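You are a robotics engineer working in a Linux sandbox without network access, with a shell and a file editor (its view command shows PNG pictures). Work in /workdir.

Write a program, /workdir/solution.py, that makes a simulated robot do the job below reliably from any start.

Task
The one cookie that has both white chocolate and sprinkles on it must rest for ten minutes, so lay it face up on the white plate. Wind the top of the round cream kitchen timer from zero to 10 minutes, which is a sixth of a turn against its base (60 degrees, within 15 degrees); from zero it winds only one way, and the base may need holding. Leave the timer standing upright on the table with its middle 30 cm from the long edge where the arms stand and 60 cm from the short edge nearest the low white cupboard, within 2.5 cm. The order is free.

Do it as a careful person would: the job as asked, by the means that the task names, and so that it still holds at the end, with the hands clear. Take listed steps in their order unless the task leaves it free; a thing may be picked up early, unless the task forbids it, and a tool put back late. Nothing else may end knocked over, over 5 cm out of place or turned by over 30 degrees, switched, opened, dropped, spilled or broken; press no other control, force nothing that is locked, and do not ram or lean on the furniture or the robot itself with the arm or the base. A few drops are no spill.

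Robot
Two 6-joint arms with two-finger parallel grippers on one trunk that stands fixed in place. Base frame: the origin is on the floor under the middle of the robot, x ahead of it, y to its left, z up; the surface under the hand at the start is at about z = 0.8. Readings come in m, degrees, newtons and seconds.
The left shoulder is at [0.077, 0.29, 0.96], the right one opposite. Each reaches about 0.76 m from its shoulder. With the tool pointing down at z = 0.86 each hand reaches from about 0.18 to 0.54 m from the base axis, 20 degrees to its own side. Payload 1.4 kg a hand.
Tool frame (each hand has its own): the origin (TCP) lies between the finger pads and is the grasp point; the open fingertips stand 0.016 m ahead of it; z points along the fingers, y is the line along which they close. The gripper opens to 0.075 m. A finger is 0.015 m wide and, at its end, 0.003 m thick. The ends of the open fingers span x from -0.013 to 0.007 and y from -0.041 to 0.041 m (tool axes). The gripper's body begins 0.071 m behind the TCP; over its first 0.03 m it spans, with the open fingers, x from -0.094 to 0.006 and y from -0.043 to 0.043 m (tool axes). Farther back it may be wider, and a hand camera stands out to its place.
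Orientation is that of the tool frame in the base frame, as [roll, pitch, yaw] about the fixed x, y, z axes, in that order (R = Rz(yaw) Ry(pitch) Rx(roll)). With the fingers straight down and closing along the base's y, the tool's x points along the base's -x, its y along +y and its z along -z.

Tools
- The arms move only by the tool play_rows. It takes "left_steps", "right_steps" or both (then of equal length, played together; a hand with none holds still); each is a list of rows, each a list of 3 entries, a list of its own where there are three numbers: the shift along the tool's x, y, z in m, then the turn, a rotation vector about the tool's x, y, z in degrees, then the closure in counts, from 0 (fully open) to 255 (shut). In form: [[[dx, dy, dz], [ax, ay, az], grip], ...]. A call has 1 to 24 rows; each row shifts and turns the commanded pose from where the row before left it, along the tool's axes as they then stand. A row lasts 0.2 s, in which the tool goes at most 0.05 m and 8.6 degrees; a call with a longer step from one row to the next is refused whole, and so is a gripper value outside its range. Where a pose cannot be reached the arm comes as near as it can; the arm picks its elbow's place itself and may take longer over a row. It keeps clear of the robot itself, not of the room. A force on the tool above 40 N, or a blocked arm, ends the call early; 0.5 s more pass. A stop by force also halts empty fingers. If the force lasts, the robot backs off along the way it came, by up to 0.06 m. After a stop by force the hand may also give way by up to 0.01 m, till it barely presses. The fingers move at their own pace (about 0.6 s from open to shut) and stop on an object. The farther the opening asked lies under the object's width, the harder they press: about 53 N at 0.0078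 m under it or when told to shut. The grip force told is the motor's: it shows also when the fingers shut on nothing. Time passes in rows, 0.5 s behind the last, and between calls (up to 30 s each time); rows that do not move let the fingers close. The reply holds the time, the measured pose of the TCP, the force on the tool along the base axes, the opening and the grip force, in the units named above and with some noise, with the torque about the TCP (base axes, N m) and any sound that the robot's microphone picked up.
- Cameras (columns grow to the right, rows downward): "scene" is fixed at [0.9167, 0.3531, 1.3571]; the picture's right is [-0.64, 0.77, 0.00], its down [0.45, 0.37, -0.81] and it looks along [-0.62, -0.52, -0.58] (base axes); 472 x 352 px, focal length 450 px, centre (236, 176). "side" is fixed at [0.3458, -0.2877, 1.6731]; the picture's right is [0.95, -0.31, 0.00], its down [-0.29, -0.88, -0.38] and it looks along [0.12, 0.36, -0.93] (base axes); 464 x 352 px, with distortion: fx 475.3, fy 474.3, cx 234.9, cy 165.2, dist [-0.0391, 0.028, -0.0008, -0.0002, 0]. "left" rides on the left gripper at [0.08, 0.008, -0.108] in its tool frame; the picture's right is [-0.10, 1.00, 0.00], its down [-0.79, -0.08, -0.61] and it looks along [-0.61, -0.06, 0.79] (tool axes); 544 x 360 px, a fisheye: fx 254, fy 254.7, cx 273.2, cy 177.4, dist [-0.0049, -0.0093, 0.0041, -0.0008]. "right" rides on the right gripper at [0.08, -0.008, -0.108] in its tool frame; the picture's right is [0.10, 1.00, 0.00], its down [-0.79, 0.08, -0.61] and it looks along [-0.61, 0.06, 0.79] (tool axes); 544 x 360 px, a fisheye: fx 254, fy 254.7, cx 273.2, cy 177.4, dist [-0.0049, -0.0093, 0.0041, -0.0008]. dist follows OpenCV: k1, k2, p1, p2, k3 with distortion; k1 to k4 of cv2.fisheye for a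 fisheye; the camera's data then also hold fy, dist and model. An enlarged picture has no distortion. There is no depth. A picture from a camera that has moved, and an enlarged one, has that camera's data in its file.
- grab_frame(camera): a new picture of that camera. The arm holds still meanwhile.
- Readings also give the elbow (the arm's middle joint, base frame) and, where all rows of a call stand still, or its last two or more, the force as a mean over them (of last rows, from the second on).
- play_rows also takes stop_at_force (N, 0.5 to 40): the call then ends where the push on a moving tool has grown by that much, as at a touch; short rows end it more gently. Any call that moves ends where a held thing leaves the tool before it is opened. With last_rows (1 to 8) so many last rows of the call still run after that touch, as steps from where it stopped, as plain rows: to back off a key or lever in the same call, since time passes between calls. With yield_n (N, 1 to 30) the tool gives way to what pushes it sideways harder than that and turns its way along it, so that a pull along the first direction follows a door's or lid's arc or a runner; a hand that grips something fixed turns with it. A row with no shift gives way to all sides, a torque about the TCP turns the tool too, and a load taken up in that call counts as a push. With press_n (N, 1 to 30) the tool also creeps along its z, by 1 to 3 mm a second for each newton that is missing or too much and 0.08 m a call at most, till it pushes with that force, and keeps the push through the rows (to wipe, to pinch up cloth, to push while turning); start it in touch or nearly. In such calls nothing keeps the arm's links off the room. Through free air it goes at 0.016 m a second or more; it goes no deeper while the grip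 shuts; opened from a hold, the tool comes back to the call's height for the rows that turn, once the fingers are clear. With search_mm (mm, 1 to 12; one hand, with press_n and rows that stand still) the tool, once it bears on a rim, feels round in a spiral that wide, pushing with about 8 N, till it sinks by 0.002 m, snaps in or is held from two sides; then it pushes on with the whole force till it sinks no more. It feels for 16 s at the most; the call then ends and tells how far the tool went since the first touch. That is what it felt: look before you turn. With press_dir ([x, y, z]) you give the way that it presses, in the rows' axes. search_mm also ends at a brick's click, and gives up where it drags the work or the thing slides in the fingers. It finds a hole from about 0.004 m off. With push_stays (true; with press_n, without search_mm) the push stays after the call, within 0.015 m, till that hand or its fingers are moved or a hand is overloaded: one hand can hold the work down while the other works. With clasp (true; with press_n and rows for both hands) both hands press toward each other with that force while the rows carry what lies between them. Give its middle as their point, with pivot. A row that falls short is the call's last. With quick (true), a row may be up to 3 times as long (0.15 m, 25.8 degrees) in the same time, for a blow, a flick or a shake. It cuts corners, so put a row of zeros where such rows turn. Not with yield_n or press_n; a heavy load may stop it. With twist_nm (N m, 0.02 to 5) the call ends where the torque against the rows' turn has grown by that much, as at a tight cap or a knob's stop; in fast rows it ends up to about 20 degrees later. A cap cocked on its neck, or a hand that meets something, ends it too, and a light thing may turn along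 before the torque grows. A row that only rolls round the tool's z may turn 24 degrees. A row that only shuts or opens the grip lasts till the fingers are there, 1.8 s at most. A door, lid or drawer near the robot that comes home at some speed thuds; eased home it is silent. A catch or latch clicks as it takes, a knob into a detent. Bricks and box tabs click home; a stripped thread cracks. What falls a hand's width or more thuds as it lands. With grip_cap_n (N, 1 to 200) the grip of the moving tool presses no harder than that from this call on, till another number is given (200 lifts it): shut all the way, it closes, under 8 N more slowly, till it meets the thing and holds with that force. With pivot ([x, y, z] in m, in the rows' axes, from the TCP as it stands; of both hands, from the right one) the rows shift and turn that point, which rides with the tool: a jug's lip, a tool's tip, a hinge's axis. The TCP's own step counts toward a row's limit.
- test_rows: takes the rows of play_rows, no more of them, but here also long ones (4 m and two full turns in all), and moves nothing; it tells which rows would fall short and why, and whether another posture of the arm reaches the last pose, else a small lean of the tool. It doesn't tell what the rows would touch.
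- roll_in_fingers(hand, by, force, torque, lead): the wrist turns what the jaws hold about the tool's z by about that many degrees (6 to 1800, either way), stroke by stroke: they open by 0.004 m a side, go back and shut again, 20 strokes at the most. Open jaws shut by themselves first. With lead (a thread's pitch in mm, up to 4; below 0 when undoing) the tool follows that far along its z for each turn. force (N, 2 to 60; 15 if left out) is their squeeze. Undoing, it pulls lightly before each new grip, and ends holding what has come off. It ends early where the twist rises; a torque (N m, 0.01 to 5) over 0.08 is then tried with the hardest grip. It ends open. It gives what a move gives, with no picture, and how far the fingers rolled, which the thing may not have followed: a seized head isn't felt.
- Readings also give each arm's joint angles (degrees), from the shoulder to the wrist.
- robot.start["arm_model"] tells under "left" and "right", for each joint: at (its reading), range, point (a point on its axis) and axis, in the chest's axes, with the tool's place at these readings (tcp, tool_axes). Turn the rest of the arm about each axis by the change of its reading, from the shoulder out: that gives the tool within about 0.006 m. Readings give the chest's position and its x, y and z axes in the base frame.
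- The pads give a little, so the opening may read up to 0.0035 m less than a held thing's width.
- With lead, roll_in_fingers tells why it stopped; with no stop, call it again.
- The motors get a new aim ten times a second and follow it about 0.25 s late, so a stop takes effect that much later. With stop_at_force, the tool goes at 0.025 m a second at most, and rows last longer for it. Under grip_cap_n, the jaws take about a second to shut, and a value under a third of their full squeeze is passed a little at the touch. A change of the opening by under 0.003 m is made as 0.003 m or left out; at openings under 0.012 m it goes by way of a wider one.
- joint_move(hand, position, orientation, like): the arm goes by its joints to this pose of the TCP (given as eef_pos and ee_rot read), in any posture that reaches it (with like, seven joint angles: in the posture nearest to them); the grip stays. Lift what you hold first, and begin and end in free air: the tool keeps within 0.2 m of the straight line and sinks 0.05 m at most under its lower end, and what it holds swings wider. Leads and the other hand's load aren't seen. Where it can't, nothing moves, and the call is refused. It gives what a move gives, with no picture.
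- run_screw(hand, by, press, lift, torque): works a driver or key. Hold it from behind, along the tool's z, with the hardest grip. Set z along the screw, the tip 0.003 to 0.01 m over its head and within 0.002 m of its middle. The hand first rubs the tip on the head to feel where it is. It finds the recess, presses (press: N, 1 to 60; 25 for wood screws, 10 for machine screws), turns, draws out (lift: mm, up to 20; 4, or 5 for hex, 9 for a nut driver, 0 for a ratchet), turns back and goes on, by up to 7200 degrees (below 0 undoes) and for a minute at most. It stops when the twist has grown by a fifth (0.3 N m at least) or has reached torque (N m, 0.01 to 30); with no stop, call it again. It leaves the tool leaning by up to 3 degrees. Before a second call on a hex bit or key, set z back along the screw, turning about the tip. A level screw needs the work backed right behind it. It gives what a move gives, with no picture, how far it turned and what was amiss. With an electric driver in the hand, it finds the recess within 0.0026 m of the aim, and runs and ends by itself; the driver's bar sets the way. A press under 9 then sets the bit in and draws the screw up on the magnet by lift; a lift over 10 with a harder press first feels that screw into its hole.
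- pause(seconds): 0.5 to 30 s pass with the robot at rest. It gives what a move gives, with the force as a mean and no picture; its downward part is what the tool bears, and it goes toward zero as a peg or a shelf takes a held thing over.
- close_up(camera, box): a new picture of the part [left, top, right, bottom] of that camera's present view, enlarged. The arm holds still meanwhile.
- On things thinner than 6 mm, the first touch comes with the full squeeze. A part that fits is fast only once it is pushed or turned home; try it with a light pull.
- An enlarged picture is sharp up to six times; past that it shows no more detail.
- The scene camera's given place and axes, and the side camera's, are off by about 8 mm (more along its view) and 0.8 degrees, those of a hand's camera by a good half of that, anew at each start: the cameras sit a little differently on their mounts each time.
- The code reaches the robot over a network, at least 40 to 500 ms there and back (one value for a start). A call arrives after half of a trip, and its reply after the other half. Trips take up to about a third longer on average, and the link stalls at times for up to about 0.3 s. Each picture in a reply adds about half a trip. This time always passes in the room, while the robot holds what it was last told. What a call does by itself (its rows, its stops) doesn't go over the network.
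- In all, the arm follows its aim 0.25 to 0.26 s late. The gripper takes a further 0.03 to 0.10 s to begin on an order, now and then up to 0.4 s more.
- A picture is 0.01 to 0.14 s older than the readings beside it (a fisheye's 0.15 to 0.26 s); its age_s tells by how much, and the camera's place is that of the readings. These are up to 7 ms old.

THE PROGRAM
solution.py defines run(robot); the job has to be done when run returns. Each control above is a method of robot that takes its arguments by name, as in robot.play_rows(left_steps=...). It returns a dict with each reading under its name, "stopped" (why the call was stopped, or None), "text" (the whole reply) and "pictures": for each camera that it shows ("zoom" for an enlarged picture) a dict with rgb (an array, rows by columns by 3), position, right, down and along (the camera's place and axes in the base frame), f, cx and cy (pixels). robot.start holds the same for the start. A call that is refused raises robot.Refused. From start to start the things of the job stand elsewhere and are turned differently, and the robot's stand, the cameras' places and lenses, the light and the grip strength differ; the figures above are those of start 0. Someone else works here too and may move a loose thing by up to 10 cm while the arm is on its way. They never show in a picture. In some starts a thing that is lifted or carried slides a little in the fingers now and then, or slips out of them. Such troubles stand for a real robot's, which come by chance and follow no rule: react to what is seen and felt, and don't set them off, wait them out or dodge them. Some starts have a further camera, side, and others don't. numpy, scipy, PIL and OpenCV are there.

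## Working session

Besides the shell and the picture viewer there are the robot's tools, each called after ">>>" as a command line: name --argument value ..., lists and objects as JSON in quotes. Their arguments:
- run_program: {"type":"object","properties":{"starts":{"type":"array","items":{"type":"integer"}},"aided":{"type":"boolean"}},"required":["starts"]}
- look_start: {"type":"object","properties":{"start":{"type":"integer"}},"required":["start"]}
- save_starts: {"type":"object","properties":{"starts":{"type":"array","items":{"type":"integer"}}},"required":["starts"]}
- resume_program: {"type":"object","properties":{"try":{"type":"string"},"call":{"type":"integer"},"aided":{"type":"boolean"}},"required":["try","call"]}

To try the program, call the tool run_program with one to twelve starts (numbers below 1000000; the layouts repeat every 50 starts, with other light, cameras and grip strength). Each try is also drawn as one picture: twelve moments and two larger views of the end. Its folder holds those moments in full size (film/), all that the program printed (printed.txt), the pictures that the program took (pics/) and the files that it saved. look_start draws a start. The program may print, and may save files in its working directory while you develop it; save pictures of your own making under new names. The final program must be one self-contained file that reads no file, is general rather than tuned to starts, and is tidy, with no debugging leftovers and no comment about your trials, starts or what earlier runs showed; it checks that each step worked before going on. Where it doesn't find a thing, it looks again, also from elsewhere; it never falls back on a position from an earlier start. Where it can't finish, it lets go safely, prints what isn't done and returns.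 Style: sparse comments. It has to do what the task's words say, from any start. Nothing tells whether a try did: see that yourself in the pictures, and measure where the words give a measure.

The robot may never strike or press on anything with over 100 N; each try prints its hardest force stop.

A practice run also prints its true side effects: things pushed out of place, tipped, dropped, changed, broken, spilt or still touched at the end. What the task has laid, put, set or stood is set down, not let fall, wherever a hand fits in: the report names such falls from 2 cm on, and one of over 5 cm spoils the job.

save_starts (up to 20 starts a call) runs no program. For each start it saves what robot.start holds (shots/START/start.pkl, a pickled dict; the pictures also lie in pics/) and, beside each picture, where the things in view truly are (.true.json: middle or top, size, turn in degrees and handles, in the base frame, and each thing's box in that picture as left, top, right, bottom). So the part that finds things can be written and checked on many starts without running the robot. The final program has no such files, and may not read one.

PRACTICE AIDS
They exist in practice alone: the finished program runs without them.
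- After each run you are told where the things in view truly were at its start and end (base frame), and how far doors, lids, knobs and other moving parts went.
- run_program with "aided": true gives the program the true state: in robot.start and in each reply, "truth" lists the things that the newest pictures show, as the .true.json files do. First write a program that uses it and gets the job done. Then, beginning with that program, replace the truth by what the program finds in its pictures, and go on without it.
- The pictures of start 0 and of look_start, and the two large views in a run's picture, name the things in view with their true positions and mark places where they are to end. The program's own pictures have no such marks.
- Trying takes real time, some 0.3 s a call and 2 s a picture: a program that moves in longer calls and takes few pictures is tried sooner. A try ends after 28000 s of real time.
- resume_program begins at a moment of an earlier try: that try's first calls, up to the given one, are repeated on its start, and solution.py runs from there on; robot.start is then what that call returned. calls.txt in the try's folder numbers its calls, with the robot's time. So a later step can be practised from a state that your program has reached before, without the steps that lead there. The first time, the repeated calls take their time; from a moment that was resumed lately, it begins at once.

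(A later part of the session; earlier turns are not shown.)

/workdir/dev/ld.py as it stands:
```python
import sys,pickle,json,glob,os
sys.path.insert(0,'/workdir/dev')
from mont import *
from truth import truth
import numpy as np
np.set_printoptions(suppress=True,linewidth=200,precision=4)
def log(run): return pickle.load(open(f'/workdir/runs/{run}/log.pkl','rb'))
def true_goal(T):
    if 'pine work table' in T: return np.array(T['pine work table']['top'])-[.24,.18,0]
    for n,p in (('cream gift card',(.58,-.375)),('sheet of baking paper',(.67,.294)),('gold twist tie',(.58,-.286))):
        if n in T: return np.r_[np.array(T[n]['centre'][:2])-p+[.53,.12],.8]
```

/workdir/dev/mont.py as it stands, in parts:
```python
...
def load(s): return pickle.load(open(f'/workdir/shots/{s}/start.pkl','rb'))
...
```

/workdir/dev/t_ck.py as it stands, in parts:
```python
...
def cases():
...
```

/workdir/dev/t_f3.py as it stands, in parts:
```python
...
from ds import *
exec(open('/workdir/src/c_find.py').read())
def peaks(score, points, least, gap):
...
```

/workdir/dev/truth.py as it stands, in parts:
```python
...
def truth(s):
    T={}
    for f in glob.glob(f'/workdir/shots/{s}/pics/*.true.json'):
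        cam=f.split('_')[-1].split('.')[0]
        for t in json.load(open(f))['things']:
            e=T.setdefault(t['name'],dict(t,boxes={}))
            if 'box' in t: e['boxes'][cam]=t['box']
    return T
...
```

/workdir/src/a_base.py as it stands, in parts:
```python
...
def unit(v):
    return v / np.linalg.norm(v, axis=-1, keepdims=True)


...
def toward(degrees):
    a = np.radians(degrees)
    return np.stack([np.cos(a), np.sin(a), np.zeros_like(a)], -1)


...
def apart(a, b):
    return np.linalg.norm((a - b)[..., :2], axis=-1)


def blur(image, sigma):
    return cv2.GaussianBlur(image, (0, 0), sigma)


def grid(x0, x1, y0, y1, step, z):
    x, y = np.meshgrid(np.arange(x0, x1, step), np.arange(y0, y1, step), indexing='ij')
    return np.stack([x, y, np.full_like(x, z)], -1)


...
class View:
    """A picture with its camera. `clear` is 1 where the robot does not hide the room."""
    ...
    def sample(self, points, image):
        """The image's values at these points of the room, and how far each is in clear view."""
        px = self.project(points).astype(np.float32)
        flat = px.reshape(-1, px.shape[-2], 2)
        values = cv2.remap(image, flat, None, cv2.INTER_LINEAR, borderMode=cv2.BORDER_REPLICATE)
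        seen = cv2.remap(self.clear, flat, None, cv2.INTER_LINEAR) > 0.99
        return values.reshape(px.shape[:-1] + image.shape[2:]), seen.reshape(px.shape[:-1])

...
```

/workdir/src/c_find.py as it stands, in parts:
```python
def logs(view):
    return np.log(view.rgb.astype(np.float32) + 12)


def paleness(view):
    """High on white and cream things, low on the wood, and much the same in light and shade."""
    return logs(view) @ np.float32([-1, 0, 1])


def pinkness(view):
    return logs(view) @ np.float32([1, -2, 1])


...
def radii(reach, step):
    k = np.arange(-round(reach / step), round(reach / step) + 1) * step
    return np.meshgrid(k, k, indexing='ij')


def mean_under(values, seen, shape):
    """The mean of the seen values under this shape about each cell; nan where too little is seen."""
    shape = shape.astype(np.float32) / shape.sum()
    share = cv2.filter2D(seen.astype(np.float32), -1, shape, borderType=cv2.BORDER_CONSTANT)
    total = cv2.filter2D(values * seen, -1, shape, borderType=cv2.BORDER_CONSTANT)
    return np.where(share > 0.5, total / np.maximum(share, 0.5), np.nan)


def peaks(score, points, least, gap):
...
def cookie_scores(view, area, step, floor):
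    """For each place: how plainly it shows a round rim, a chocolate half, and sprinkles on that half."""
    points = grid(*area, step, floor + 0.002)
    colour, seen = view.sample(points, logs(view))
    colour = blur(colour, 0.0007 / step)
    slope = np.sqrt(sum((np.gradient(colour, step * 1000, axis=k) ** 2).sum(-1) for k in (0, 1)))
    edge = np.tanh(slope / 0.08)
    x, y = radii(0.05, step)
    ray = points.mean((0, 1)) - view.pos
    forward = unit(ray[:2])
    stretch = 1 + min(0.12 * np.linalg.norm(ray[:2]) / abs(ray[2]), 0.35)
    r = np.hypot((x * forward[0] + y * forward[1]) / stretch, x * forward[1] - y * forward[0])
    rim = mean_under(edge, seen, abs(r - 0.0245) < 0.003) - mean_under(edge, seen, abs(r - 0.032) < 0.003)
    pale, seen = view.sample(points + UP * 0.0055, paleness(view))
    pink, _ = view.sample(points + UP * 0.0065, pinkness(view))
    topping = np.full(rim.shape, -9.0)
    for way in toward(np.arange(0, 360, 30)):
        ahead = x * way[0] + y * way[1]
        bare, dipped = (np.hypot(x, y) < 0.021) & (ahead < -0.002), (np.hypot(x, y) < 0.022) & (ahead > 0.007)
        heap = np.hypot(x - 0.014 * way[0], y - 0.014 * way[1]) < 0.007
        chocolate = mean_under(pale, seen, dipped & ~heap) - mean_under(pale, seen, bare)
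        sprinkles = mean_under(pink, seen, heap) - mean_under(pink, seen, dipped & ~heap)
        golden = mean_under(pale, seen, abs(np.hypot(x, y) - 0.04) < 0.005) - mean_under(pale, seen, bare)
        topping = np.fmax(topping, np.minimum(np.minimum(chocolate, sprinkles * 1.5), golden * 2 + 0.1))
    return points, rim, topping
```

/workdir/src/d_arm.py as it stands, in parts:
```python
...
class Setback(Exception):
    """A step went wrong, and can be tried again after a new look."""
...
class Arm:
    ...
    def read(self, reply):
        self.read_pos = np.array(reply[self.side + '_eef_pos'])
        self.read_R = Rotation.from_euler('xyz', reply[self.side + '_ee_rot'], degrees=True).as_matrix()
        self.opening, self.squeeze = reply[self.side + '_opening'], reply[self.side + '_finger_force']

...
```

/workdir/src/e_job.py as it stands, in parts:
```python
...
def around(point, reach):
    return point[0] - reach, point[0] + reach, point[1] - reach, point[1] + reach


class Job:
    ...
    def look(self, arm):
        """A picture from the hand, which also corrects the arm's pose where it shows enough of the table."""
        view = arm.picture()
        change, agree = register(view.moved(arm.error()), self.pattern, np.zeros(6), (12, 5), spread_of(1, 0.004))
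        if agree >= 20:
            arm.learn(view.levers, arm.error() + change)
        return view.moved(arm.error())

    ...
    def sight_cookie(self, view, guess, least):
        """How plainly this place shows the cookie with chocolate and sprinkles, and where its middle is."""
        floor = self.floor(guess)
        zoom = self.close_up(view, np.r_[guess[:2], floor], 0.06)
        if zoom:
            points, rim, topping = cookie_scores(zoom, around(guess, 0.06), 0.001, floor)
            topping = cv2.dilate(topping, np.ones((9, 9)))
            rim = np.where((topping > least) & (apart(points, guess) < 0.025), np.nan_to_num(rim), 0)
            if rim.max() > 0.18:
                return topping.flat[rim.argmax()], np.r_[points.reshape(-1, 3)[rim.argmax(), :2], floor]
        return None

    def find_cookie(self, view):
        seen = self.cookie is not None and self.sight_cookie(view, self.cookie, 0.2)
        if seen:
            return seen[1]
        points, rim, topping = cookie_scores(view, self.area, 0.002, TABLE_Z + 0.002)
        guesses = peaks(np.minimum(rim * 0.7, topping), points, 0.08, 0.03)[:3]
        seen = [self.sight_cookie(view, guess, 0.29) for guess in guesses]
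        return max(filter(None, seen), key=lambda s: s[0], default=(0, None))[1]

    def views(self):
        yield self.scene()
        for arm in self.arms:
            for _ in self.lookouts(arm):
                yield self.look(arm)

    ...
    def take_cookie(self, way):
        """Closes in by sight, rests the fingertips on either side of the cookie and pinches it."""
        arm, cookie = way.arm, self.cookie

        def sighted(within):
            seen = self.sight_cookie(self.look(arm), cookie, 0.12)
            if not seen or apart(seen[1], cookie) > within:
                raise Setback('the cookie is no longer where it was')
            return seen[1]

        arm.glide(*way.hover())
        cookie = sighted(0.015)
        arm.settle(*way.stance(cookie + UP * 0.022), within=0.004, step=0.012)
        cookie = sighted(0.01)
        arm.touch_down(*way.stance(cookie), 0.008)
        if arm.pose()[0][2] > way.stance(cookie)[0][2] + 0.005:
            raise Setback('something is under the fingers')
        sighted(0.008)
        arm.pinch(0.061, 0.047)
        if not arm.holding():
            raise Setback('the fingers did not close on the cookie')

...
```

View /workdir/view/a.png

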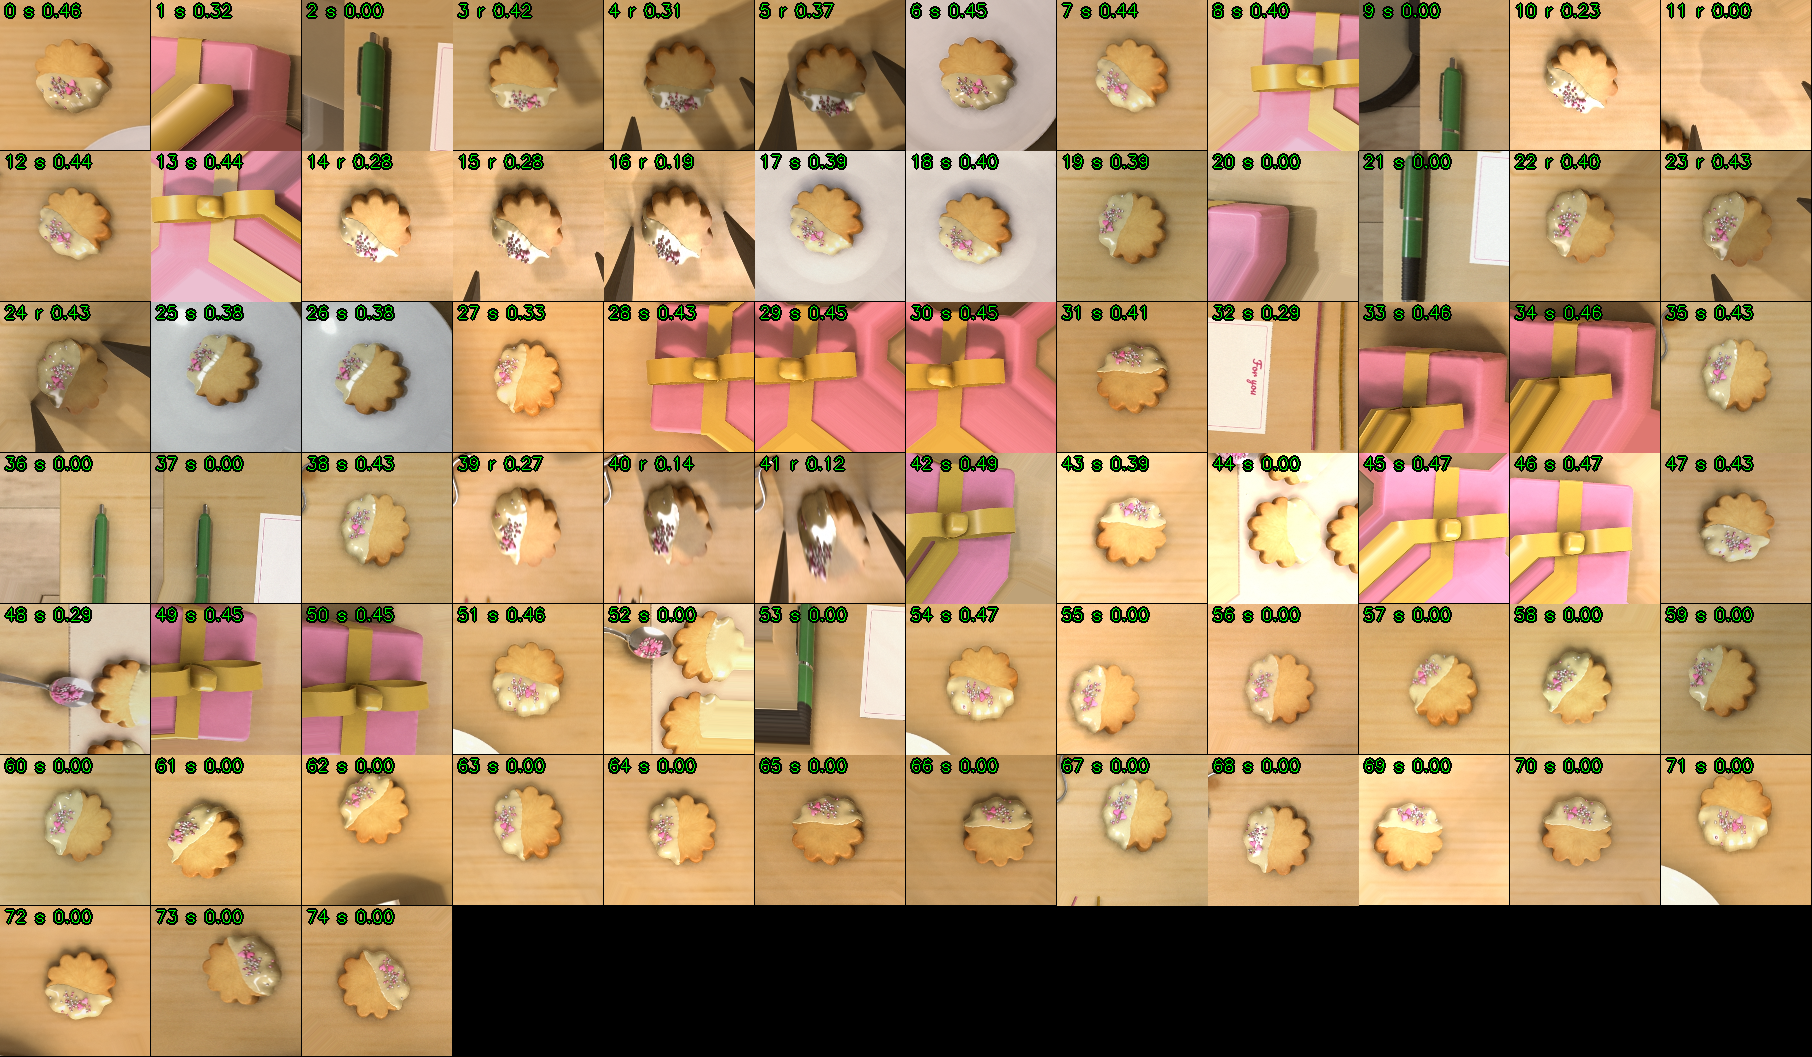

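```bash
cd /workdir && cat > dev/t_ck2.py <<'E'
__name__='x'
exec(open('/workdir/dev/t_ck.py').read())
C=cases()
neg={1,2,8,9,11,13,20,21,28,29,30,32,33,34,36,37,42,44,45,46,48,49,50,52,53}
def feats(view,area,step,floor):
    points = grid(*area, step, floor + 0.002)
    colour, seen = view.sample(points, logs(view))
    colour = blur(colour, 0.0007 / step)
    slope = np.sqrt(sum((np.gradient(colour, step * 1000, axis=k) ** 2).sum(-1) for k in (0, 1)))
    edge = np.tanh(slope / 0.08)
    x, y = radii(0.05, step)
    ray = points.mean((0, 1)) - view.pos
    forward = unit(ray[:2])
    stretch = 1 + min(0.12 * np.linalg.norm(ray[:2]) / abs(ray[2]), 0.35)
    r = np.hypot((x * forward[0] + y * forward[1]) / stretch, x * forward[1] - y * forward[0])
    rim = mean_under(edge, seen, abs(r - 0.0245) < 0.003) - mean_under(edge, seen, abs(r - 0.032) < 0.003)
    pale, seen = view.sample(points + UP * 0.0055, paleness(view))
    pink, _ = view.sample(points + UP * 0.0065, pinkness(view))
    green,_=view.sample(points + UP * 0.0065, logs(view)[...,1])
    speck=np.sqrt(cv2.cornerMinEigenVal(green,3).clip(0))
    F=[]
    for way in toward(np.arange(0, 360, 30)):
        ahead = x * way[0] + y * way[1]
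        bare, dipped = (np.hypot(x, y) < 0.021) & (ahead < -0.002), (np.hypot(x, y) < 0.022) & (ahead > 0.007)
        heap = np.hypot(x - 0.014 * way[0], y - 0.014 * way[1]) < 0.007
        ring=abs(np.hypot(x, y) - 0.04) < 0.005
        m=lambda a,s: mean_under(a,seen,s)
        F.append([m(pale,dipped&~heap)-m(pale,bare),m(pink,heap)-m(pink,dipped&~heap),m(pale,ring)-m(pale,bare),m(speck,heap)-m(speck,bare),m(pink,dipped&~heap)-m(pink,bare),m(speck,bare)])
    return points,rim,np.array(F)
for k,(run,c,z,g,s,p) in enumerate(C):
    pts,rim,F=feats(z,around(g,.06),.001,.8)
    top=np.nan_to_num(np.minimum(np.minimum(F[:,0],F[:,1]*1.5),np.minimum(F[:,2]*2+.1,F[:,3]*8)),nan=-9)
    t=top.max(0); td=cv2.dilate(t,np.ones((9,9)))
    sc=np.where(apart(pts,g)<.025,np.minimum(td,np.nan_to_num(rim)),-9)
    i,j=np.unravel_index(sc.argmax(),sc.shape)
    w=t[i-4:i+5,j-4:j+5]; a,b=np.unravel_index(w.argmax(),w.shape); a+=i-4;b+=j-4
    print(k,'NEG' if k in neg else '   ',z.camera,'S %.2f top %.2f rim %.2f'%(sc.max(),td[i,j],rim[i,j]),F[top[:,a,b].argmax(),:,a,b].round(3))
E
python dev/t_ck2.py | sort -k2,2 -s | cut -c1-120
```

```text
3     right S 0.43 top 0.43 rim 0.44 [0.426 0.29  0.196 0.135 0.22  0.015]
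4     right S 0.37 top 0.37 rim 0.37 [0.42  0.247 0.182 0.149 0.215 0.014]
5     right S 0.29 top 0.37 rim 0.29 [0.389 0.246 0.144 0.173 0.184 0.018]
10     right S 0.32 top 0.32 rim 0.32 [0.356 0.211 0.13  0.163 0.15  0.037]
14     right S 0.32 top 0.32 rim 0.33 [0.323 0.224 0.111 0.186 0.149 0.029]
15     right S 0.32 top 0.32 rim 0.32 [0.315 0.211 0.127 0.24  0.151 0.033]
16     right S 0.27 top 0.27 rim 0.27 [0.302 0.183 0.084 0.212 0.105 0.036]
22     right S 0.37 top 0.40 rim 0.37 [0.404 0.314 0.175 0.126 0.202 0.016]
23     right S 0.28 top 0.43 rim 0.28 [0.428 0.326 0.178 0.128 0.206 0.014]
24     right S 0.26 top 0.43 rim 0.26 [0.43  0.321 0.185 0.121 0.204 0.016]
39     right S 0.31 top 0.31 rim 0.32 [0.308 0.205 0.136 0.158 0.131 0.032]
40     right S 0.22 top 0.22 rim 0.24 [0.293 0.15  0.181 0.154 0.091 0.047]
41     right S 0.18 top 0.18 rim 0.18 [0.185 0.121 0.122 0.099 0.07  0.043]
0     scene S 0.38 top 0.46 rim 0.38 [0.462 0.344 0.249 0.123 0.23  0.019]
6     scene S 0.43 top 0.45 rim 0.43 [0.455 0.328 0.747 0.117 0.219 0.021]
7     scene S 0.39 top 0.43 rim 0.39 [0.432 0.289 0.208 0.071 0.22  0.016]
12     scene S 0.37 top 0.45 rim 0.37 [0.449 0.297 0.197 0.083 0.207 0.013]
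17     scene S 0.39 top 0.40 rim 0.39 [0.443 0.264 0.685 0.089 0.209 0.014]
18     scene S 0.39 top 0.40 rim 0.39 [0.444 0.265 0.685 0.099 0.209 0.015]
19     scene S 0.39 top 0.39 rim 0.40 [0.39  0.27  0.17  0.09  0.202 0.014]
25     scene S 0.40 top 0.40 rim 0.40 [0.397 0.264 0.53  0.091 0.204 0.02 ]
26     scene S 0.40 top 0.40 rim 0.41 [0.399 0.268 0.515 0.1   0.204 0.019]
27     scene S 0.34 top 0.36 rim 0.34 [0.37  0.245 0.131 0.11  0.208 0.019]
31     scene S 0.36 top 0.41 rim 0.36 [0.419 0.273 0.249 0.092 0.215 0.017]
35     scene S 0.41 top 0.43 rim 0.41 [0.43  0.288 0.198 0.075 0.215 0.015]
38     scene S 0.40 top 0.43 rim 0.40 [0.43  0.299 0.193 0.087 0.21  0.013]
43     scene S 0.37 top 0.39 rim 0.37 [0.393 0.267 0.2   0.09  0.237 0.014]
47     scene S 0.34 top 0.43 rim 0.34 [0.428 0.287 0.194 0.103 0.186 0.017]
51     scene S 0.38 top 0.46 rim 0.38 [0.46  0.35  0.209 0.073 0.205 0.018]
54     scene S 0.39 top 0.46 rim 0.39 [0.465 0.34  0.201 0.074 0.202 0.016]
55     scene S 0.34 top 0.43 rim 0.34 [0.431 0.286 0.206 0.064 0.189 0.016]
57     scene S 0.40 top 0.41 rim 0.40 [0.409 0.284 0.19  0.071 0.214 0.015]
59     scene S 0.39 top 0.39 rim 0.40 [0.394 0.266 0.171 0.082 0.206 0.013]
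61     scene S 0.36 top 0.36 rim 0.36 [0.355 0.275 0.134 0.146 0.208 0.014]
63     scene S 0.32 top 0.39 rim 0.32 [0.417 0.259 0.218 0.096 0.244 0.012]
65     scene S 0.34 top 0.41 rim 0.34 [0.415 0.29  0.24  0.092 0.212 0.018]
67     scene S 0.37 top 0.43 rim 0.37 [0.43  0.289 0.192 0.083 0.206 0.013]
69     scene S 0.39 top 0.40 rim 0.39 [0.4   0.268 0.26  0.068 0.199 0.034]
71     scene S 0.27 top 0.45 rim 0.27 [0.451 0.354 0.194 0.075 0.216 0.015]
73     scene S 0.32 top 0.42 rim 0.32 [0.416 0.288 0.193 0.106 0.225 0.016]
56     side S 0.33 top 0.40 rim 0.33 [0.419 0.266 0.218 0.07  0.193 0.014]
58     side S 0.28 top 0.36 rim 0.28 [0.359 0.24  0.168 0.089 0.171 0.014]
60     side S 0.31 top 0.38 rim 0.31 [0.377 0.261 0.171 0.081 0.193 0.015]
62     side S 0.33 top 0.39 rim 0.33 [0.388 0.26  0.154 0.078 0.186 0.014]
64     side S 0.33 top 0.35 rim 0.33 [0.352 0.241 0.229 0.066 0.171 0.034]
66     side S 0.22 top 0.38 rim 0.22 [0.384 0.293 0.219 0.076 0.182 0.016]
68     side S 0.37 top 0.37 rim 0.37 [0.377 0.244 0.165 0.116 0.153 0.014]
70     side S 0.22 top 0.38 rim 0.22 [0.384 0.264 0.207 0.08  0.182 0.016]
72     side S 0.32 top 0.34 rim 0.32 [0.401 0.227 0.209 0.074 0.192 0.02 ]
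74     side S 0.31 top 0.39 rim 0.31 [0.391 0.263 0.193 0.08  0.194 0.016]
1 NEG scene S 0.07 top 0.07 rim 0.08 [0.17  0.059 0.006 0.009 0.084 0.028]
2 NEG scene S 0.15 top 0.15 rim 0.15 [ 0.149  0.106  0.077  0.057 -0.275  0.014]
8 NEG scene S 0.16 top 0.16 rim 0.16 [0.162 0.152 0.132 0.022 0.012 0.015]
9 NEG scene S 0.12 top 0.12 rim 0.13 [ 0.122  0.083  0.066  0.039 -0.444  0.027]
11 NEG right S 0.02 top 0.02 rim 0.02 [0.029 0.012 0.016 0.002 0.    0.01 ]
13 NEG scene S 0.12 top 0.13 rim 0.12 [0.155 0.097 0.322 0.017 0.013 0.028]
20 NEG scene S 0.12 top 0.12 rim 0.13 [ 0.12   0.112  0.098  0.015 -0.107  0.016]
21 NEG scene S 0.16 top 0.16 rim 0.16 [ 0.165  0.155  0.032  0.032 -0.653  0.01 ]
28 NEG scene S 0.18 top 0.18 rim 0.18 [0.191 0.159 0.242 0.023 0.255 0.022]
29 NEG scene S 0.20 top 0.20 rim 0.20 [0.198 0.185 0.272 0.026 0.315 0.016]
30 NEG scene S 0.20 top 0.20 rim 0.20 [0.201 0.183 0.272 0.027 0.315 0.017]
32 NEG scene S 0.26 top 0.27 rim 0.26 [0.319 0.181 0.161 0.171 0.188 0.007]
33 NEG scene S 0.27 top 0.27 rim 0.29 [0.318 0.191 0.503 0.034 0.506 0.018]
34 NEG scene S 0.20 top 0.20 rim 0.29 [0.279 0.133 0.487 0.027 0.458 0.016]
36 NEG scene S 0.14 top 0.14 rim 0.14 [ 0.138  0.094  0.052  0.02  -0.266  0.011]
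37 NEG scene S 0.12 top 0.12 rim 0.13 [ 0.125  0.093  0.089  0.021 -0.324  0.008]
42 NEG scene S 0.15 top 0.15 rim 0.17 [0.152 0.235 0.245 0.019 0.31  0.015]
44 NEG scene S 0.13 top 0.14 rim 0.13 [0.147 0.091 0.319 0.03  0.014 0.042]
45 NEG scene S 0.15 top 0.16 rim 0.15 [0.155 0.112 0.506 0.021 0.221 0.026]
46 NEG scene S 0.13 top 0.13 rim 0.13 [0.134 0.261 0.221 0.017 0.177 0.013]
48 NEG scene S 0.24 top 0.29 rim 0.24 [0.29  0.5   0.13  0.116 0.191 0.055]
49 NEG scene S 0.17 top 0.17 rim 0.17 [0.174 0.124 0.271 0.021 0.345 0.02 ]
50 NEG scene S 0.16 top 0.16 rim 0.16 [0.17  0.111 0.27  0.021 0.339 0.02 ]
52 NEG scene S 0.15 top 0.15 rim 0.15 [0.15  0.1   0.148 0.048 0.103 0.034]
53 NEG scene S 0.11 top 0.13 rim 0.11 [ 0.128  0.182  0.104  0.022 -0.31   0.008]
```

```bash
cd /workdir && sed -i 's/ring=abs(np.hypot(x, y) - 0.04) < 0.005/ring=(abs(np.hypot(x, y) - 0.037) < 0.005)\&(ahead<0)/; s/F\[:,3\]\*8/F[:,3]*6/; s/F\[:,2\]\*2+.1/F[:,2]*2+.12/' dev/t_ck2.py && python dev/t_ck2.py > /tmp/a0; grep NEG /tmp/a0 | sort -k7,7 -r | head -6;  grep -v NEG /tmp/a0 | sort -k6,6 | head -16
```

```text
48 NEG scene S 0.24 top 0.29 rim 0.24 [0.29  0.5   0.104 0.116 0.191 0.055]
30 NEG scene S 0.17 top 0.17 rim 0.17 [0.206 0.119 0.304 0.029 0.327 0.016]
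29 NEG scene S 0.17 top 0.17 rim 0.17 [0.204 0.12  0.304 0.028 0.327 0.016]
32 NEG scene S 0.16 top 0.16 rim 0.17 [0.316 0.116 0.021 0.11  0.192 0.008]
21 NEG scene S 0.16 top 0.16 rim 0.16 [ 0.165  0.155  0.025  0.032 -0.653  0.01 ]
52 NEG scene S 0.15 top 0.15 rim 0.15 [0.15  0.1   0.161 0.048 0.103 0.034]
41     right S 0.18 top 0.18 rim 0.18 [0.185 0.121 0.105 0.099 0.07  0.043]
16     right S 0.22 top 0.22 rim 0.23 [0.308 0.16  0.052 0.193 0.109 0.037]
40     right S 0.22 top 0.22 rim 0.24 [0.293 0.15  0.186 0.154 0.091 0.047]
10     right S 0.29 top 0.29 rim 0.29 [0.356 0.211 0.087 0.163 0.15  0.037]
15     right S 0.30 top 0.30 rim 0.30 [0.315 0.208 0.089 0.23  0.153 0.035]
61     scene S 0.30 top 0.30 rim 0.31 [0.349 0.238 0.092 0.143 0.218 0.014]
39     right S 0.31 top 0.31 rim 0.32 [0.308 0.205 0.134 0.158 0.131 0.032]
5     right S 0.29 top 0.31 rim 0.29 [0.425 0.206 0.097 0.18  0.213 0.016]
14     right S 0.32 top 0.32 rim 0.33 [0.321 0.217 0.11  0.167 0.15  0.038]
72     side S 0.32 top 0.34 rim 0.32 [0.401 0.227 0.214 0.074 0.192 0.02 ]
27     scene S 0.35 top 0.35 rim 0.36 [0.352 0.237 0.113 0.116 0.213 0.017]
4     right S 0.35 top 0.35 rim 0.37 [0.426 0.235 0.128 0.146 0.218 0.015]
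64     side S 0.33 top 0.35 rim 0.33 [0.352 0.241 0.215 0.066 0.171 0.034]
58     side S 0.28 top 0.36 rim 0.28 [0.359 0.24  0.18  0.089 0.171 0.014]
68     side S 0.37 top 0.37 rim 0.37 [0.377 0.244 0.139 0.116 0.153 0.014]
60     side S 0.31 top 0.38 rim 0.31 [0.377 0.261 0.154 0.081 0.193 0.015]
```

```bash
cd /workdir && python - <<'E'
s=open('/workdir/src/c_find.py').read()
a=s.index("    topping = np.full(rim.shape")
s=s[:a]+'''    specks = np.sqrt(cv2.cornerMinEigenVal(view.sample(points + UP * 0.0065, logs(view)[..., 1])[0], 3).clip(0))
    topping, out = np.full(rim.shape, -9.0), np.hypot(x, y)

    def excess(values, here, there):
        return mean_under(values, seen, here) - mean_under(values, seen, there)

    for way in toward(np.arange(0, 360, 30)):
        ahead = x * way[0] + y * way[1]
        heap = np.hypot(x - 0.014 * way[0], y - 0.014 * way[1]) < 0.007
        bare, dipped = (out < 0.021) & (ahead < -0.002), (out < 0.022) & (ahead > 0.007) & ~heap
        beside = (abs(out - 0.037) < 0.005) & (ahead < 0)
        signs = (excess(pale, dipped, bare), 1.5 * excess(pink, heap, dipped), 6 * excess(specks, heap, bare),
                 2 * excess(pale, beside, bare) + 0.16)
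        topping = np.fmax(topping, np.min(signs, 0))
    return points, rim, topping
'''
open('/workdir/src/c_find.py','w').write(s)
E
cat > dev/t_ck3.py <<'E'
exec(open('/workdir/dev/vw.py').read())
for f in sorted(glob.glob('/workdir/dev/sv/*.pkl')):
    vs=[]
    for d in pickle.load(open(f,'rb')):
        v=View.__new__(View); v.__dict__.update(d); vs.append(v)
    r=f.split('/')[-1][:-4]; T=truth(int(r.split('start')[1])%50); g=true_goal(T); c=np.array(T['sprinkled dipped cookie']['centre'])
    area=g[0]-.3,g[0]+.38,g[1]-.6,g[1]+.28
    out=[]
    for v in vs[::-1]:
        pts,rim,top=cookie_scores(v,area,.002,.802); sc=np.minimum(rim*.7,top)
        P=peaks(sc,pts,0.02,.03); val=[np.nanmax(sc[apart(pts,p)<.001]) for p in P]
        k=[i for i,p in enumerate(P) if apart(p,c)<.015]
        o=[x for i,x in enumerate(val) if i not in k]
        out.append(('%d:%.2f/%.2f'%(k[0],val[k[0]],o[0] if o else 0)) if k else '   -  /%.2f'%(o[0] if o else 0))
    print(r,' '.join(out),flush=True)
E
python dev/t_ck3.py
```

```text
012_start10 0:0.24/0.13    -  /0.13    -  /0.10 0:0.23/0.12    -  /0.12 0:0.20/0.13 0:0.28/0.11
012_start14 0:0.26/0.11    -  /0.12 0:0.23/0.13 0:0.28/0.13 0:0.27/0.09 0:0.28/0.14 0:0.28/0.11
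012_start2 0:0.27/0.11    -  /0.12 0:0.18/0.11 0:0.26/0.11 0:0.27/0.13 0:0.27/0.12 0:0.27/0.11
012_start23 0:0.26/0.12 0:0.23/0.13 0:0.23/0.16 0:0.18/0.12    -  /0.11 0:0.27/0.17 0:0.20/0.12
012_start27 0:0.29/0.08 0:0.26/0.11    -  /0.12 0:0.25/0.08    -  /0.15 0:0.27/0.16    -  /0.14
012_start4 0:0.30/0.14 0:0.22/0.12 0:0.21/0.12 0:0.21/0.09    -  /0.10 0:0.21/0.16 0:0.27/0.14
012_start5 0:0.24/0.12 0:0.26/0.11 0:0.26/0.11 0:0.25/0.10    -  /0.12 0:0.20/0.12    -  /0.10
012_start6 0:0.25/0.13    -  /0.11 0:0.24/0.13 0:0.23/0.09    -  /0.12 0:0.29/0.15 0:0.26/0.15
012_start8 0:0.27/0.10 0:0.28/0.13 0:0.27/0.15 0:0.22/0.10 0:0.26/0.09 0:0.26/0.18 0:0.30/0.12
012_start9 0:0.24/0.14 0:0.28/0.12 0:0.27/0.11 0:0.29/0.10    -  /0.09 0:0.22/0.16 0:0.22/0.10
030_start0 0:0.26/0.12 0:0.26/0.13    -  /0.10 0:0.25/0.09    -  /0.12 0:0.25/0.15    -  /0.14
031_start1 0:0.28/0.13 0:0.28/0.14    -  /0.16 0:0.24/0.08    -  /0.13 0:0.22/0.10    -  /0.13
031_start2 0:0.27/0.12 0:0.22/0.11 0:0.22/0.12 0:0.26/0.10 0:0.21/0.13 0:0.27/0.12 0:0.23/0.12
031_start3 0:0.29/0.14    -  /0.13    -  /0.15 0:0.26/0.09    -  /0.09    -  /0.17 0:0.25/0.12
031_start4 0:0.28/0.13 0:0.23/0.13 0:0.20/0.13 0:0.21/0.09    -  /0.10 0:0.22/0.20 0:0.26/0.15
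031_start5 0:0.24/0.12 0:0.27/0.11 0:0.24/0.11 0:0.26/0.10    -  /0.14 0:0.16/0.12    -  /0.09
031_start6 0:0.23/0.12    -  /0.12 0:0.22/0.11 0:0.22/0.09    -  /0.10 0:0.28/0.15 0:0.25/0.11
031_start7 0:0.28/0.14 0:0.12/0.12    -  /0.12 0:0.27/0.09    -  /0.09 0:0.26/0.11    -  /0.11
031_start8 0:0.26/0.10 0:0.29/0.13 0:0.29/0.15 0:0.22/0.09    -  /0.14 0:0.28/0.16 0:0.29/0.14
```

```bash
cd /workdir && python - <<'E'
s=open('/workdir/src/e_job.py').read()
a=s.index("        guesses = peaks(np.minimum(rim * 0.7"); b=s.index("    def views(self)")
s=s[:a]+'''        for guess in peaks(np.minimum(rim * 0.7, topping), points, 0.11, 0.03)[:3]:
            seen = self.sight_cookie(view, guess, 0.3)
            if seen is not None:
                return seen
        return None

'''+s[b:]
s=s.replace('''        seen = self.cookie is not None and self.sight_cookie(view, self.cookie, 0.2)
        if seen:
            return seen[1]
''','''        seen = None if self.cookie is None else self.sight_cookie(view, self.cookie, 0.22)
        if seen is not None:
            return seen
''').replace('''"""How plainly this place shows the cookie with chocolate and sprinkles, and where its middle is."""''','''"""The middle of the cookie with chocolate and sprinkles, if it shows at least that plainly about there."""''')
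s=s.replace("return topping.flat[rim.argmax()], np.r_[points","return np.r_[points").replace("rim.max() > 0.18","rim.max() > 0.15")
s=s.replace('''        def sighted(within):
            seen = self.sight_cookie(self.look(arm), cookie, 0.12)
            if not seen or apart(seen[1], cookie) > within:
                raise Setback('the cookie is no longer where it was')
            return seen[1]
''','''        def sighted(within, least=0.1):
            seen = self.sight_cookie(self.look(arm), cookie, least)
            if seen is None or apart(seen, cookie) > within:
                raise Setback('the cookie is no longer where it was')
            return seen
''').replace("cookie = sighted(0.015)","cookie = sighted(0.015, 0.18)")
open('/workdir/src/e_job.py','w').write(s)
E
grep -n "lay_cookie" runs/031_start5/trace.txt | head -1; sed -n '/lay_cookie/,$p' runs/031_start5/trace.txt | head -64 | cut -c1-200; cat dev/x2.py; python -c "
exec(open('dev/vw.py').read())
T=truth(5); print([T[n]['centre'] for n in ('sprinkled dipped cookie','side plate','kitchen timer')])"
```

```text
124: 82 133.5 lay_cookie() !! Setback('the right arm was stopped: stopped in row 1 (right hand): the held thing left the tool; the commanded pose is now the measured one')
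 82 133.5 lay_cookie() !! Setback('the right arm was stopped: stopped in row 1 (right hand): the held thing left the tool; the commanded pose is now the measured one')
 82 133.5   take_cookie(W(right c0.3 [508.8, -203.5, 800.0] h12 t42)) !! Setback('the right arm was stopped: stopped in row 1 (right hand): the held thing left the tool; the commanded pose is now the 
 82 133.5     glide(right, [454.1, -215.2, 900.2], R(h12.1 t42.0 r0.0))
 82 133.5       move(right, [262.2, -348.8, 957.5], R(h3.9 t9.9 r0.1), 0.015, 6) @ ([259.5, -350.5, 959.3] R(h3.9 t9.9 r0.1)) o75.0/0.1 f[0.0, -1.5, 2.2]
 83 138.6       move(right, [310.1, -315.4, 943.2], R(h6.0 t18.0 r0.5), 0.015, 6) @ ([309.9, -315.7, 942.9] R(h5.9 t17.9 r0.7)) o75.0/0.0 f[-2.6, -1.0, 0.8]
 84 140.2       move(right, [358.1, -282.0, 928.9], R(h8.0 t26.0 r0.6), 0.015, 6) @ ([358.4, -281.6, 926.8] R(h8.0 t25.9 r1.0)) o75.0/0.0 f[4.3, 0.2, 1.6]
 85 141.8       move(right, [406.1, -248.6, 914.6], R(h10.1 t34.0 r0.4), 0.015, 6) @ ([405.7, -249.3, 917.3] R(h10.4 t34.3 r0.5)) o75.0/0.1 f[0.0, -1.6, 2.1]
 86 143.2       move(right, [454.1, -215.2, 900.2], R(h12.1 t42.0 r-0.0), 0.015, 6) @ ([449.6, -215.6, 895.0] R(h12.2 t41.1 r-0.1)) o75.0/0.1 f[-2.7, -1.8, 0.0]
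 87 144.9     look(right) -> V25 err [-1.1, -0.5, 6.2] rest [-1.9, -2.2, 1.3] n4
 88 144.9     sight_cookie(V25, [508.8, -203.5, 800.0], 0.120) -> (0.274 [506.8, -204.5, 800.0])
 89 144.9     settle(right, [499.6, -206.0, 837.2], R(h12.1 t42.0 r0.0))
 89 144.9       move(right, [499.6, -206.0, 837.2], R(h12.1 t42.0 r0.0)) @ ([499.9, -205.3, 837.3] R(h11.8 t42.0 r-0.1)) o75.0/0.0 f[-0.3, 0.3, 0.7]
 90 148.3     look(right) -> V26 err [-3.1, 1.3, 5.3] rest [-3.1, -0.6, -0.7] n5
 91 148.3     sight_cookie(V26, [506.8, -204.5, 800.0], 0.120) -> (0.143 [502.8, -206.5, 800.0])
 92 148.3     touch_down(right, [495.6, -208.0, 815.2], R(h12.1 t42.0 r0.0), 0.008)
 92 148.3       move(right, [495.6, -208.0, 829.8], R(h12.1 t42.0 r0.0)) @ ([501.6, -205.4, 835.3] R(h12.3 t43.1 r-0.1)) o75.0/0.1 f[-5.0, -1.6, 1.6]
 93 150.7       move(right, [495.6, -208.0, 830.3], R(h12.1 t42.0 r0.0)) @ ([496.8, -208.1, 830.5] R(h12.1 t42.3 r0.0)) o75.0/0.1 f[-0.3, 0.4, 1.8]
 94 151.9       move(right, [495.6, -208.0, 825.5], R(h12.1 t42.0 r0.0)) @ ([494.2, -208.8, 825.4] R(h12.1 t41.8 r0.0)) o75.0/0.0 f[-0.9, 0.2, 2.7]
 95 153.1       move(right, [495.6, -208.0, 820.4], R(h12.1 t42.0 r0.0)) @ ([493.7, -208.4, 818.7] R(h12.2 t41.3 r0.0)) o75.0/0.1 f[-1.6, 0.1, 1.3]
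 96 154.3       move(right, [495.6, -208.0, 813.7], R(h12.1 t42.0 r0.0)) @ ([498.1, -207.7, 815.7] R(h12.2 t42.5 r0.1)) o75.0/0.1 f[-0.6, 0.6, 4.1]
 97 155.6       move(right, [495.6, -208.0, 810.7], R(h12.1 t42.0 r0.0)) @ ([498.1, -207.4, 815.3] R(h12.4 t42.8 r0.2)) o75.0/0.1 f[-0.2, -0.6, 6.1]
 98 156.8       move(right, [498.1, -207.4, 810.3], R(h12.4 t42.8 r0.2)) @ ([497.9, -207.0, 815.0] R(h12.4 t43.0 r0.2)) o75.0/0.1 f[-4.3, -1.8, 10.7]
 99 158.0       move(right, [497.9, -207.0, 824.4], R(h12.4 t43.0 r0.2), 0.010) @ ([497.6, -206.9, 815.8] R(h12.4 t42.9 r0.2)) o75.0/0.0 f[-1.3, -0.1, 1.8]
100 159.2     look(right) -> V27 err [-1.4, 0.4, 6.4] rest [-1.1, -1.2, 0.1] n6
101 159.2     sight_cookie(V27, [502.8, -206.5, 800.0], 0.120) -> (0.121 [503.8, -206.5, 800.0])
102 159.2     pinch(right, 0.061, 0.047) !! Setback('the right arm was stopped: stopped in row 1 (right hand): the held thing left the tool; the commanded pose is now the measured one')
102 159.2       fingers(right, 0.061) @ ([499.1, -208.3, 816.6] R(h12.3 t43.2 r0.3)) o60.8/0.1 f[-3.2, -0.1, 1.0]
103 161.3       fingers(right, 0.065) @ ([499.2, -208.4, 816.8] R(h12.2 t43.2 r0.0)) o64.7/0.0 f[-0.2, 0.0, 1.6]
104 162.3       fingers(right, 0.060) @ ([499.1, -208.7, 816.6] R(h12.1 t43.1 r0.1)) o59.9/0.5 f[-1.8, 0.1, 0.9]
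105 163.4       fingers(right, 0.064) @ ([499.2, -208.7, 816.7] R(h12.1 t43.2 r0.0)) o63.8/0.1 f[0.1, 0.3, 1.1]
106 164.4       fingers(right, 0.059) @ ([499.0, -208.5, 816.6] R(h12.2 t43.1 r0.2)) o58.8/0.0 f[-2.1, -0.6, 1.7]
107 165.2       fingers(right, 0.063) @ ([499.1, -208.5, 816.7] R(h12.2 t43.2 r0.1)) o62.7/0.1 f[0.3, 0.0, 1.9]
108 166.2       fingers(right, 0.058) @ ([498.9, -208.4, 816.6] R(h12.3 t43.1 r0.3)) o57.7/0.1 f[-1.4, -1.4, 0.4]
109 167.2       fingers(right, 0.062) @ ([499.0, -209.2, 816.8] R(h12.2 t43.2 r-0.0)) o61.6/0.1 f[-2.2, -1.1, 1.7]
110 168.1       fingers(right, 0.057) @ ([498.9, -208.7, 816.8] R(h12.1 t43.1 r0.0)) o56.8/0.1 f[-2.1, -0.4, 1.5]
111 169.1       fingers(right, 0.061) @ ([499.0, -209.2, 816.8] R(h12.1 t43.1 r0.0)) o60.8/0.1 f[-1.8, -1.1, 0.7]
112 169.9       fingers(right, 0.056) @ ([498.9, -209.0, 816.7] R(h12.2 t43.1 r0.1)) o55.7/0.2 f[-2.2, 0.2, 1.6]
113 170.9       fingers(right, 0.060) @ ([499.0, -209.2, 816.8] R(h12.1 t43.2 r-0.0)) o59.6/0.2 f[0.2, 0.0, 1.5]
114 172.2       fingers(right, 0.055) @ ([498.8, -208.9, 816.7] R(h12.1 t43.1 r0.1)) o54.6/0.0 f[-3.6, -0.5, 2.3]
115 173.3       fingers(right, 0.059) @ ([499.0, -209.0, 816.8] R(h12.1 t43.2 r0.0)) o58.8/0.0 f[1.5, 0.0, 1.4]
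116 174.3       fingers(right, 0.054) @ ([498.8, -208.9, 816.7] R(h12.2 t43.1 r0.2)) o53.8/0.0 f[-2.2, -0.3, 0.7]
117 175.3       fingers(right, 0.058) @ ([498.9, -209.0, 816.8] R(h12.2 t43.2 r0.1)) o57.7/0.1 f[0.3, 0.1, 2.3]
118 176.3       fingers(right, 0.053) @ ([498.8, -208.7, 816.7] R(h12.3 t43.1 r0.3)) o52.6/0.0 f[-2.2, -0.8, 1.2]
119 177.4       fingers(right, 0.057) @ ([499.0, -209.1, 816.8] R(h12.0 t43.2 r0.0)) o56.6/0.1 f[-2.1, 0.8, 0.6]
120 178.2       fingers(right, 0.052) @ ([499.1, -209.1, 816.8] R(h12.2 t43.2 r0.2)) o52.1/2.7 f[-2.0, 0.2, 1.4]
121 179.0       fingers(right, 0.056) @ ([499.0, -208.9, 816.7] R(h12.1 t43.2 r0.1)) o56.0/0.0 f[1.0, 1.1, 0.1]
122 180.0       fingers(right, 0.051) !! Setback('the right arm was stopped: stopped in row 1 (right hand): the held thing left the tool; the commanded pose is now the measured one')
HEARD crash
123 182.1 park(left)
123 182.1 fingers(right, 0.075) @ ([498.3, -205.8, 816.9] R(h12.6 t43.1 r0.5)) o74.5/0.1 f[-0.1, 0.3, -0.1]
124 183.2 move(right, [478.3, -210.4, 905.0], R(h12.6 t43.1 r0.5), 0.015) @ ([476.7, -210.5, 899.4] R(h12.5 t42.5 r0.4)) o74.5/0.0 f[-0.5, -0.2, -2.9]
125 185.2 park(right)
125 185.2   move(right, [210.0, -380.0, 970.0], R(h0.0 t0.0 r0.0)) @ ([210.7, -378.0, 969.4] R(h-0.2 t0.6 r0.5)) o74.5/0.0 f[0.0, 2.0, -2.2]
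126 187.6 find_things()
127 187.6   find_plate(V28) -> [686.5, -138.0, 800.0]
127 187.6   find_timer(V28) -> [588.1, 169.8, 800.0]
127 187.6     sight_timer(V28, [588.0, 169.6, 800.0]) -> ([588.1, 169.8, 800.6] V29)
128 187.6       fit_timer(V29, [588.0, 169.6, 800.0], 0.014, 0.002) -> (0.853 [588.1, 169.8, 800.6])
128 187.6   find_cookie(V28) -> [884.8, -106.5, 800.0]
128 187.6     sight_cookie(V28, [508.8, -203.5, 800.0], 0.200)
129 187.6     sight_cookie(V28, [509.8, -213.5, 800.0], 0.290)
130 187.6     sight_cookie(V28, [601.8, -417.5, 800.0], 0.290)
131 187.6     sight_cookie(V28, [871.8, -91.5, 800.0], 0.290) -> (0.487 [884.8, -106.5, 800.0])
132 187.6   park(left)
import collections, math
def run(robot):
    def rows(gs, d=(0,0,0), **k):
        r = robot.play_rows(**{SIDE + '_steps': [[list(d), [0, 0, 0], g] for g in gs]}, **k)
        if r.get('heard') or r['stopped']: print('HEARD', gs, k, r.get('heard'), r['stopped'], L[-3:]); raise SystemExit
        return r
    o = lambda r: r[SIDE + '_opening'] * 1000
    F = lambda r: r[SIDE + '_finger_force']
    cnt = lambda w: int(255 * (1 - w / 75))
    L = []; H = []
    try:
        for n in range(REPS):
            want = W0 + (n * 0.37) % 1
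            while want > W0 - 6:
                wide = o(rows([cnt(want + 4)], grip_cap_n=200))
                aim = wide - round(wide - want)
                g = cnt(aim + 0.1)
                r = rows([g])
                L.append((round(aim, 1), round(o(r), 1), F(r)))
                if F(r) > 3.2: break
                want = aim - 1
            H.append((F(r), F(rows([g] * 4, (0.00001 * (-1) ** n, 0, 0)))))
        for k in range(4): r = rows([g] * 2, (0.002, 0, -0.006)); print(F(r), o(r), end=' | ')
        for k in range(4): r = rows([g] * 3, (0, (-1) ** k * 0.03, 0)); print(F(r), o(r), end=' | ')
    except SystemExit: pass
    print(len(L), len(H), 'hold', sorted(collections.Counter(round(h[0]) for h in H).items()), sorted(collections.Counter(round(h[1]) for h in H).items()))
    open('L.txt', 'w').write(repr(L))
[[0.506, -0.206, 0.804], [0.68, -0.14, 0.81], [0.679, 0.004, 0.817]]
```

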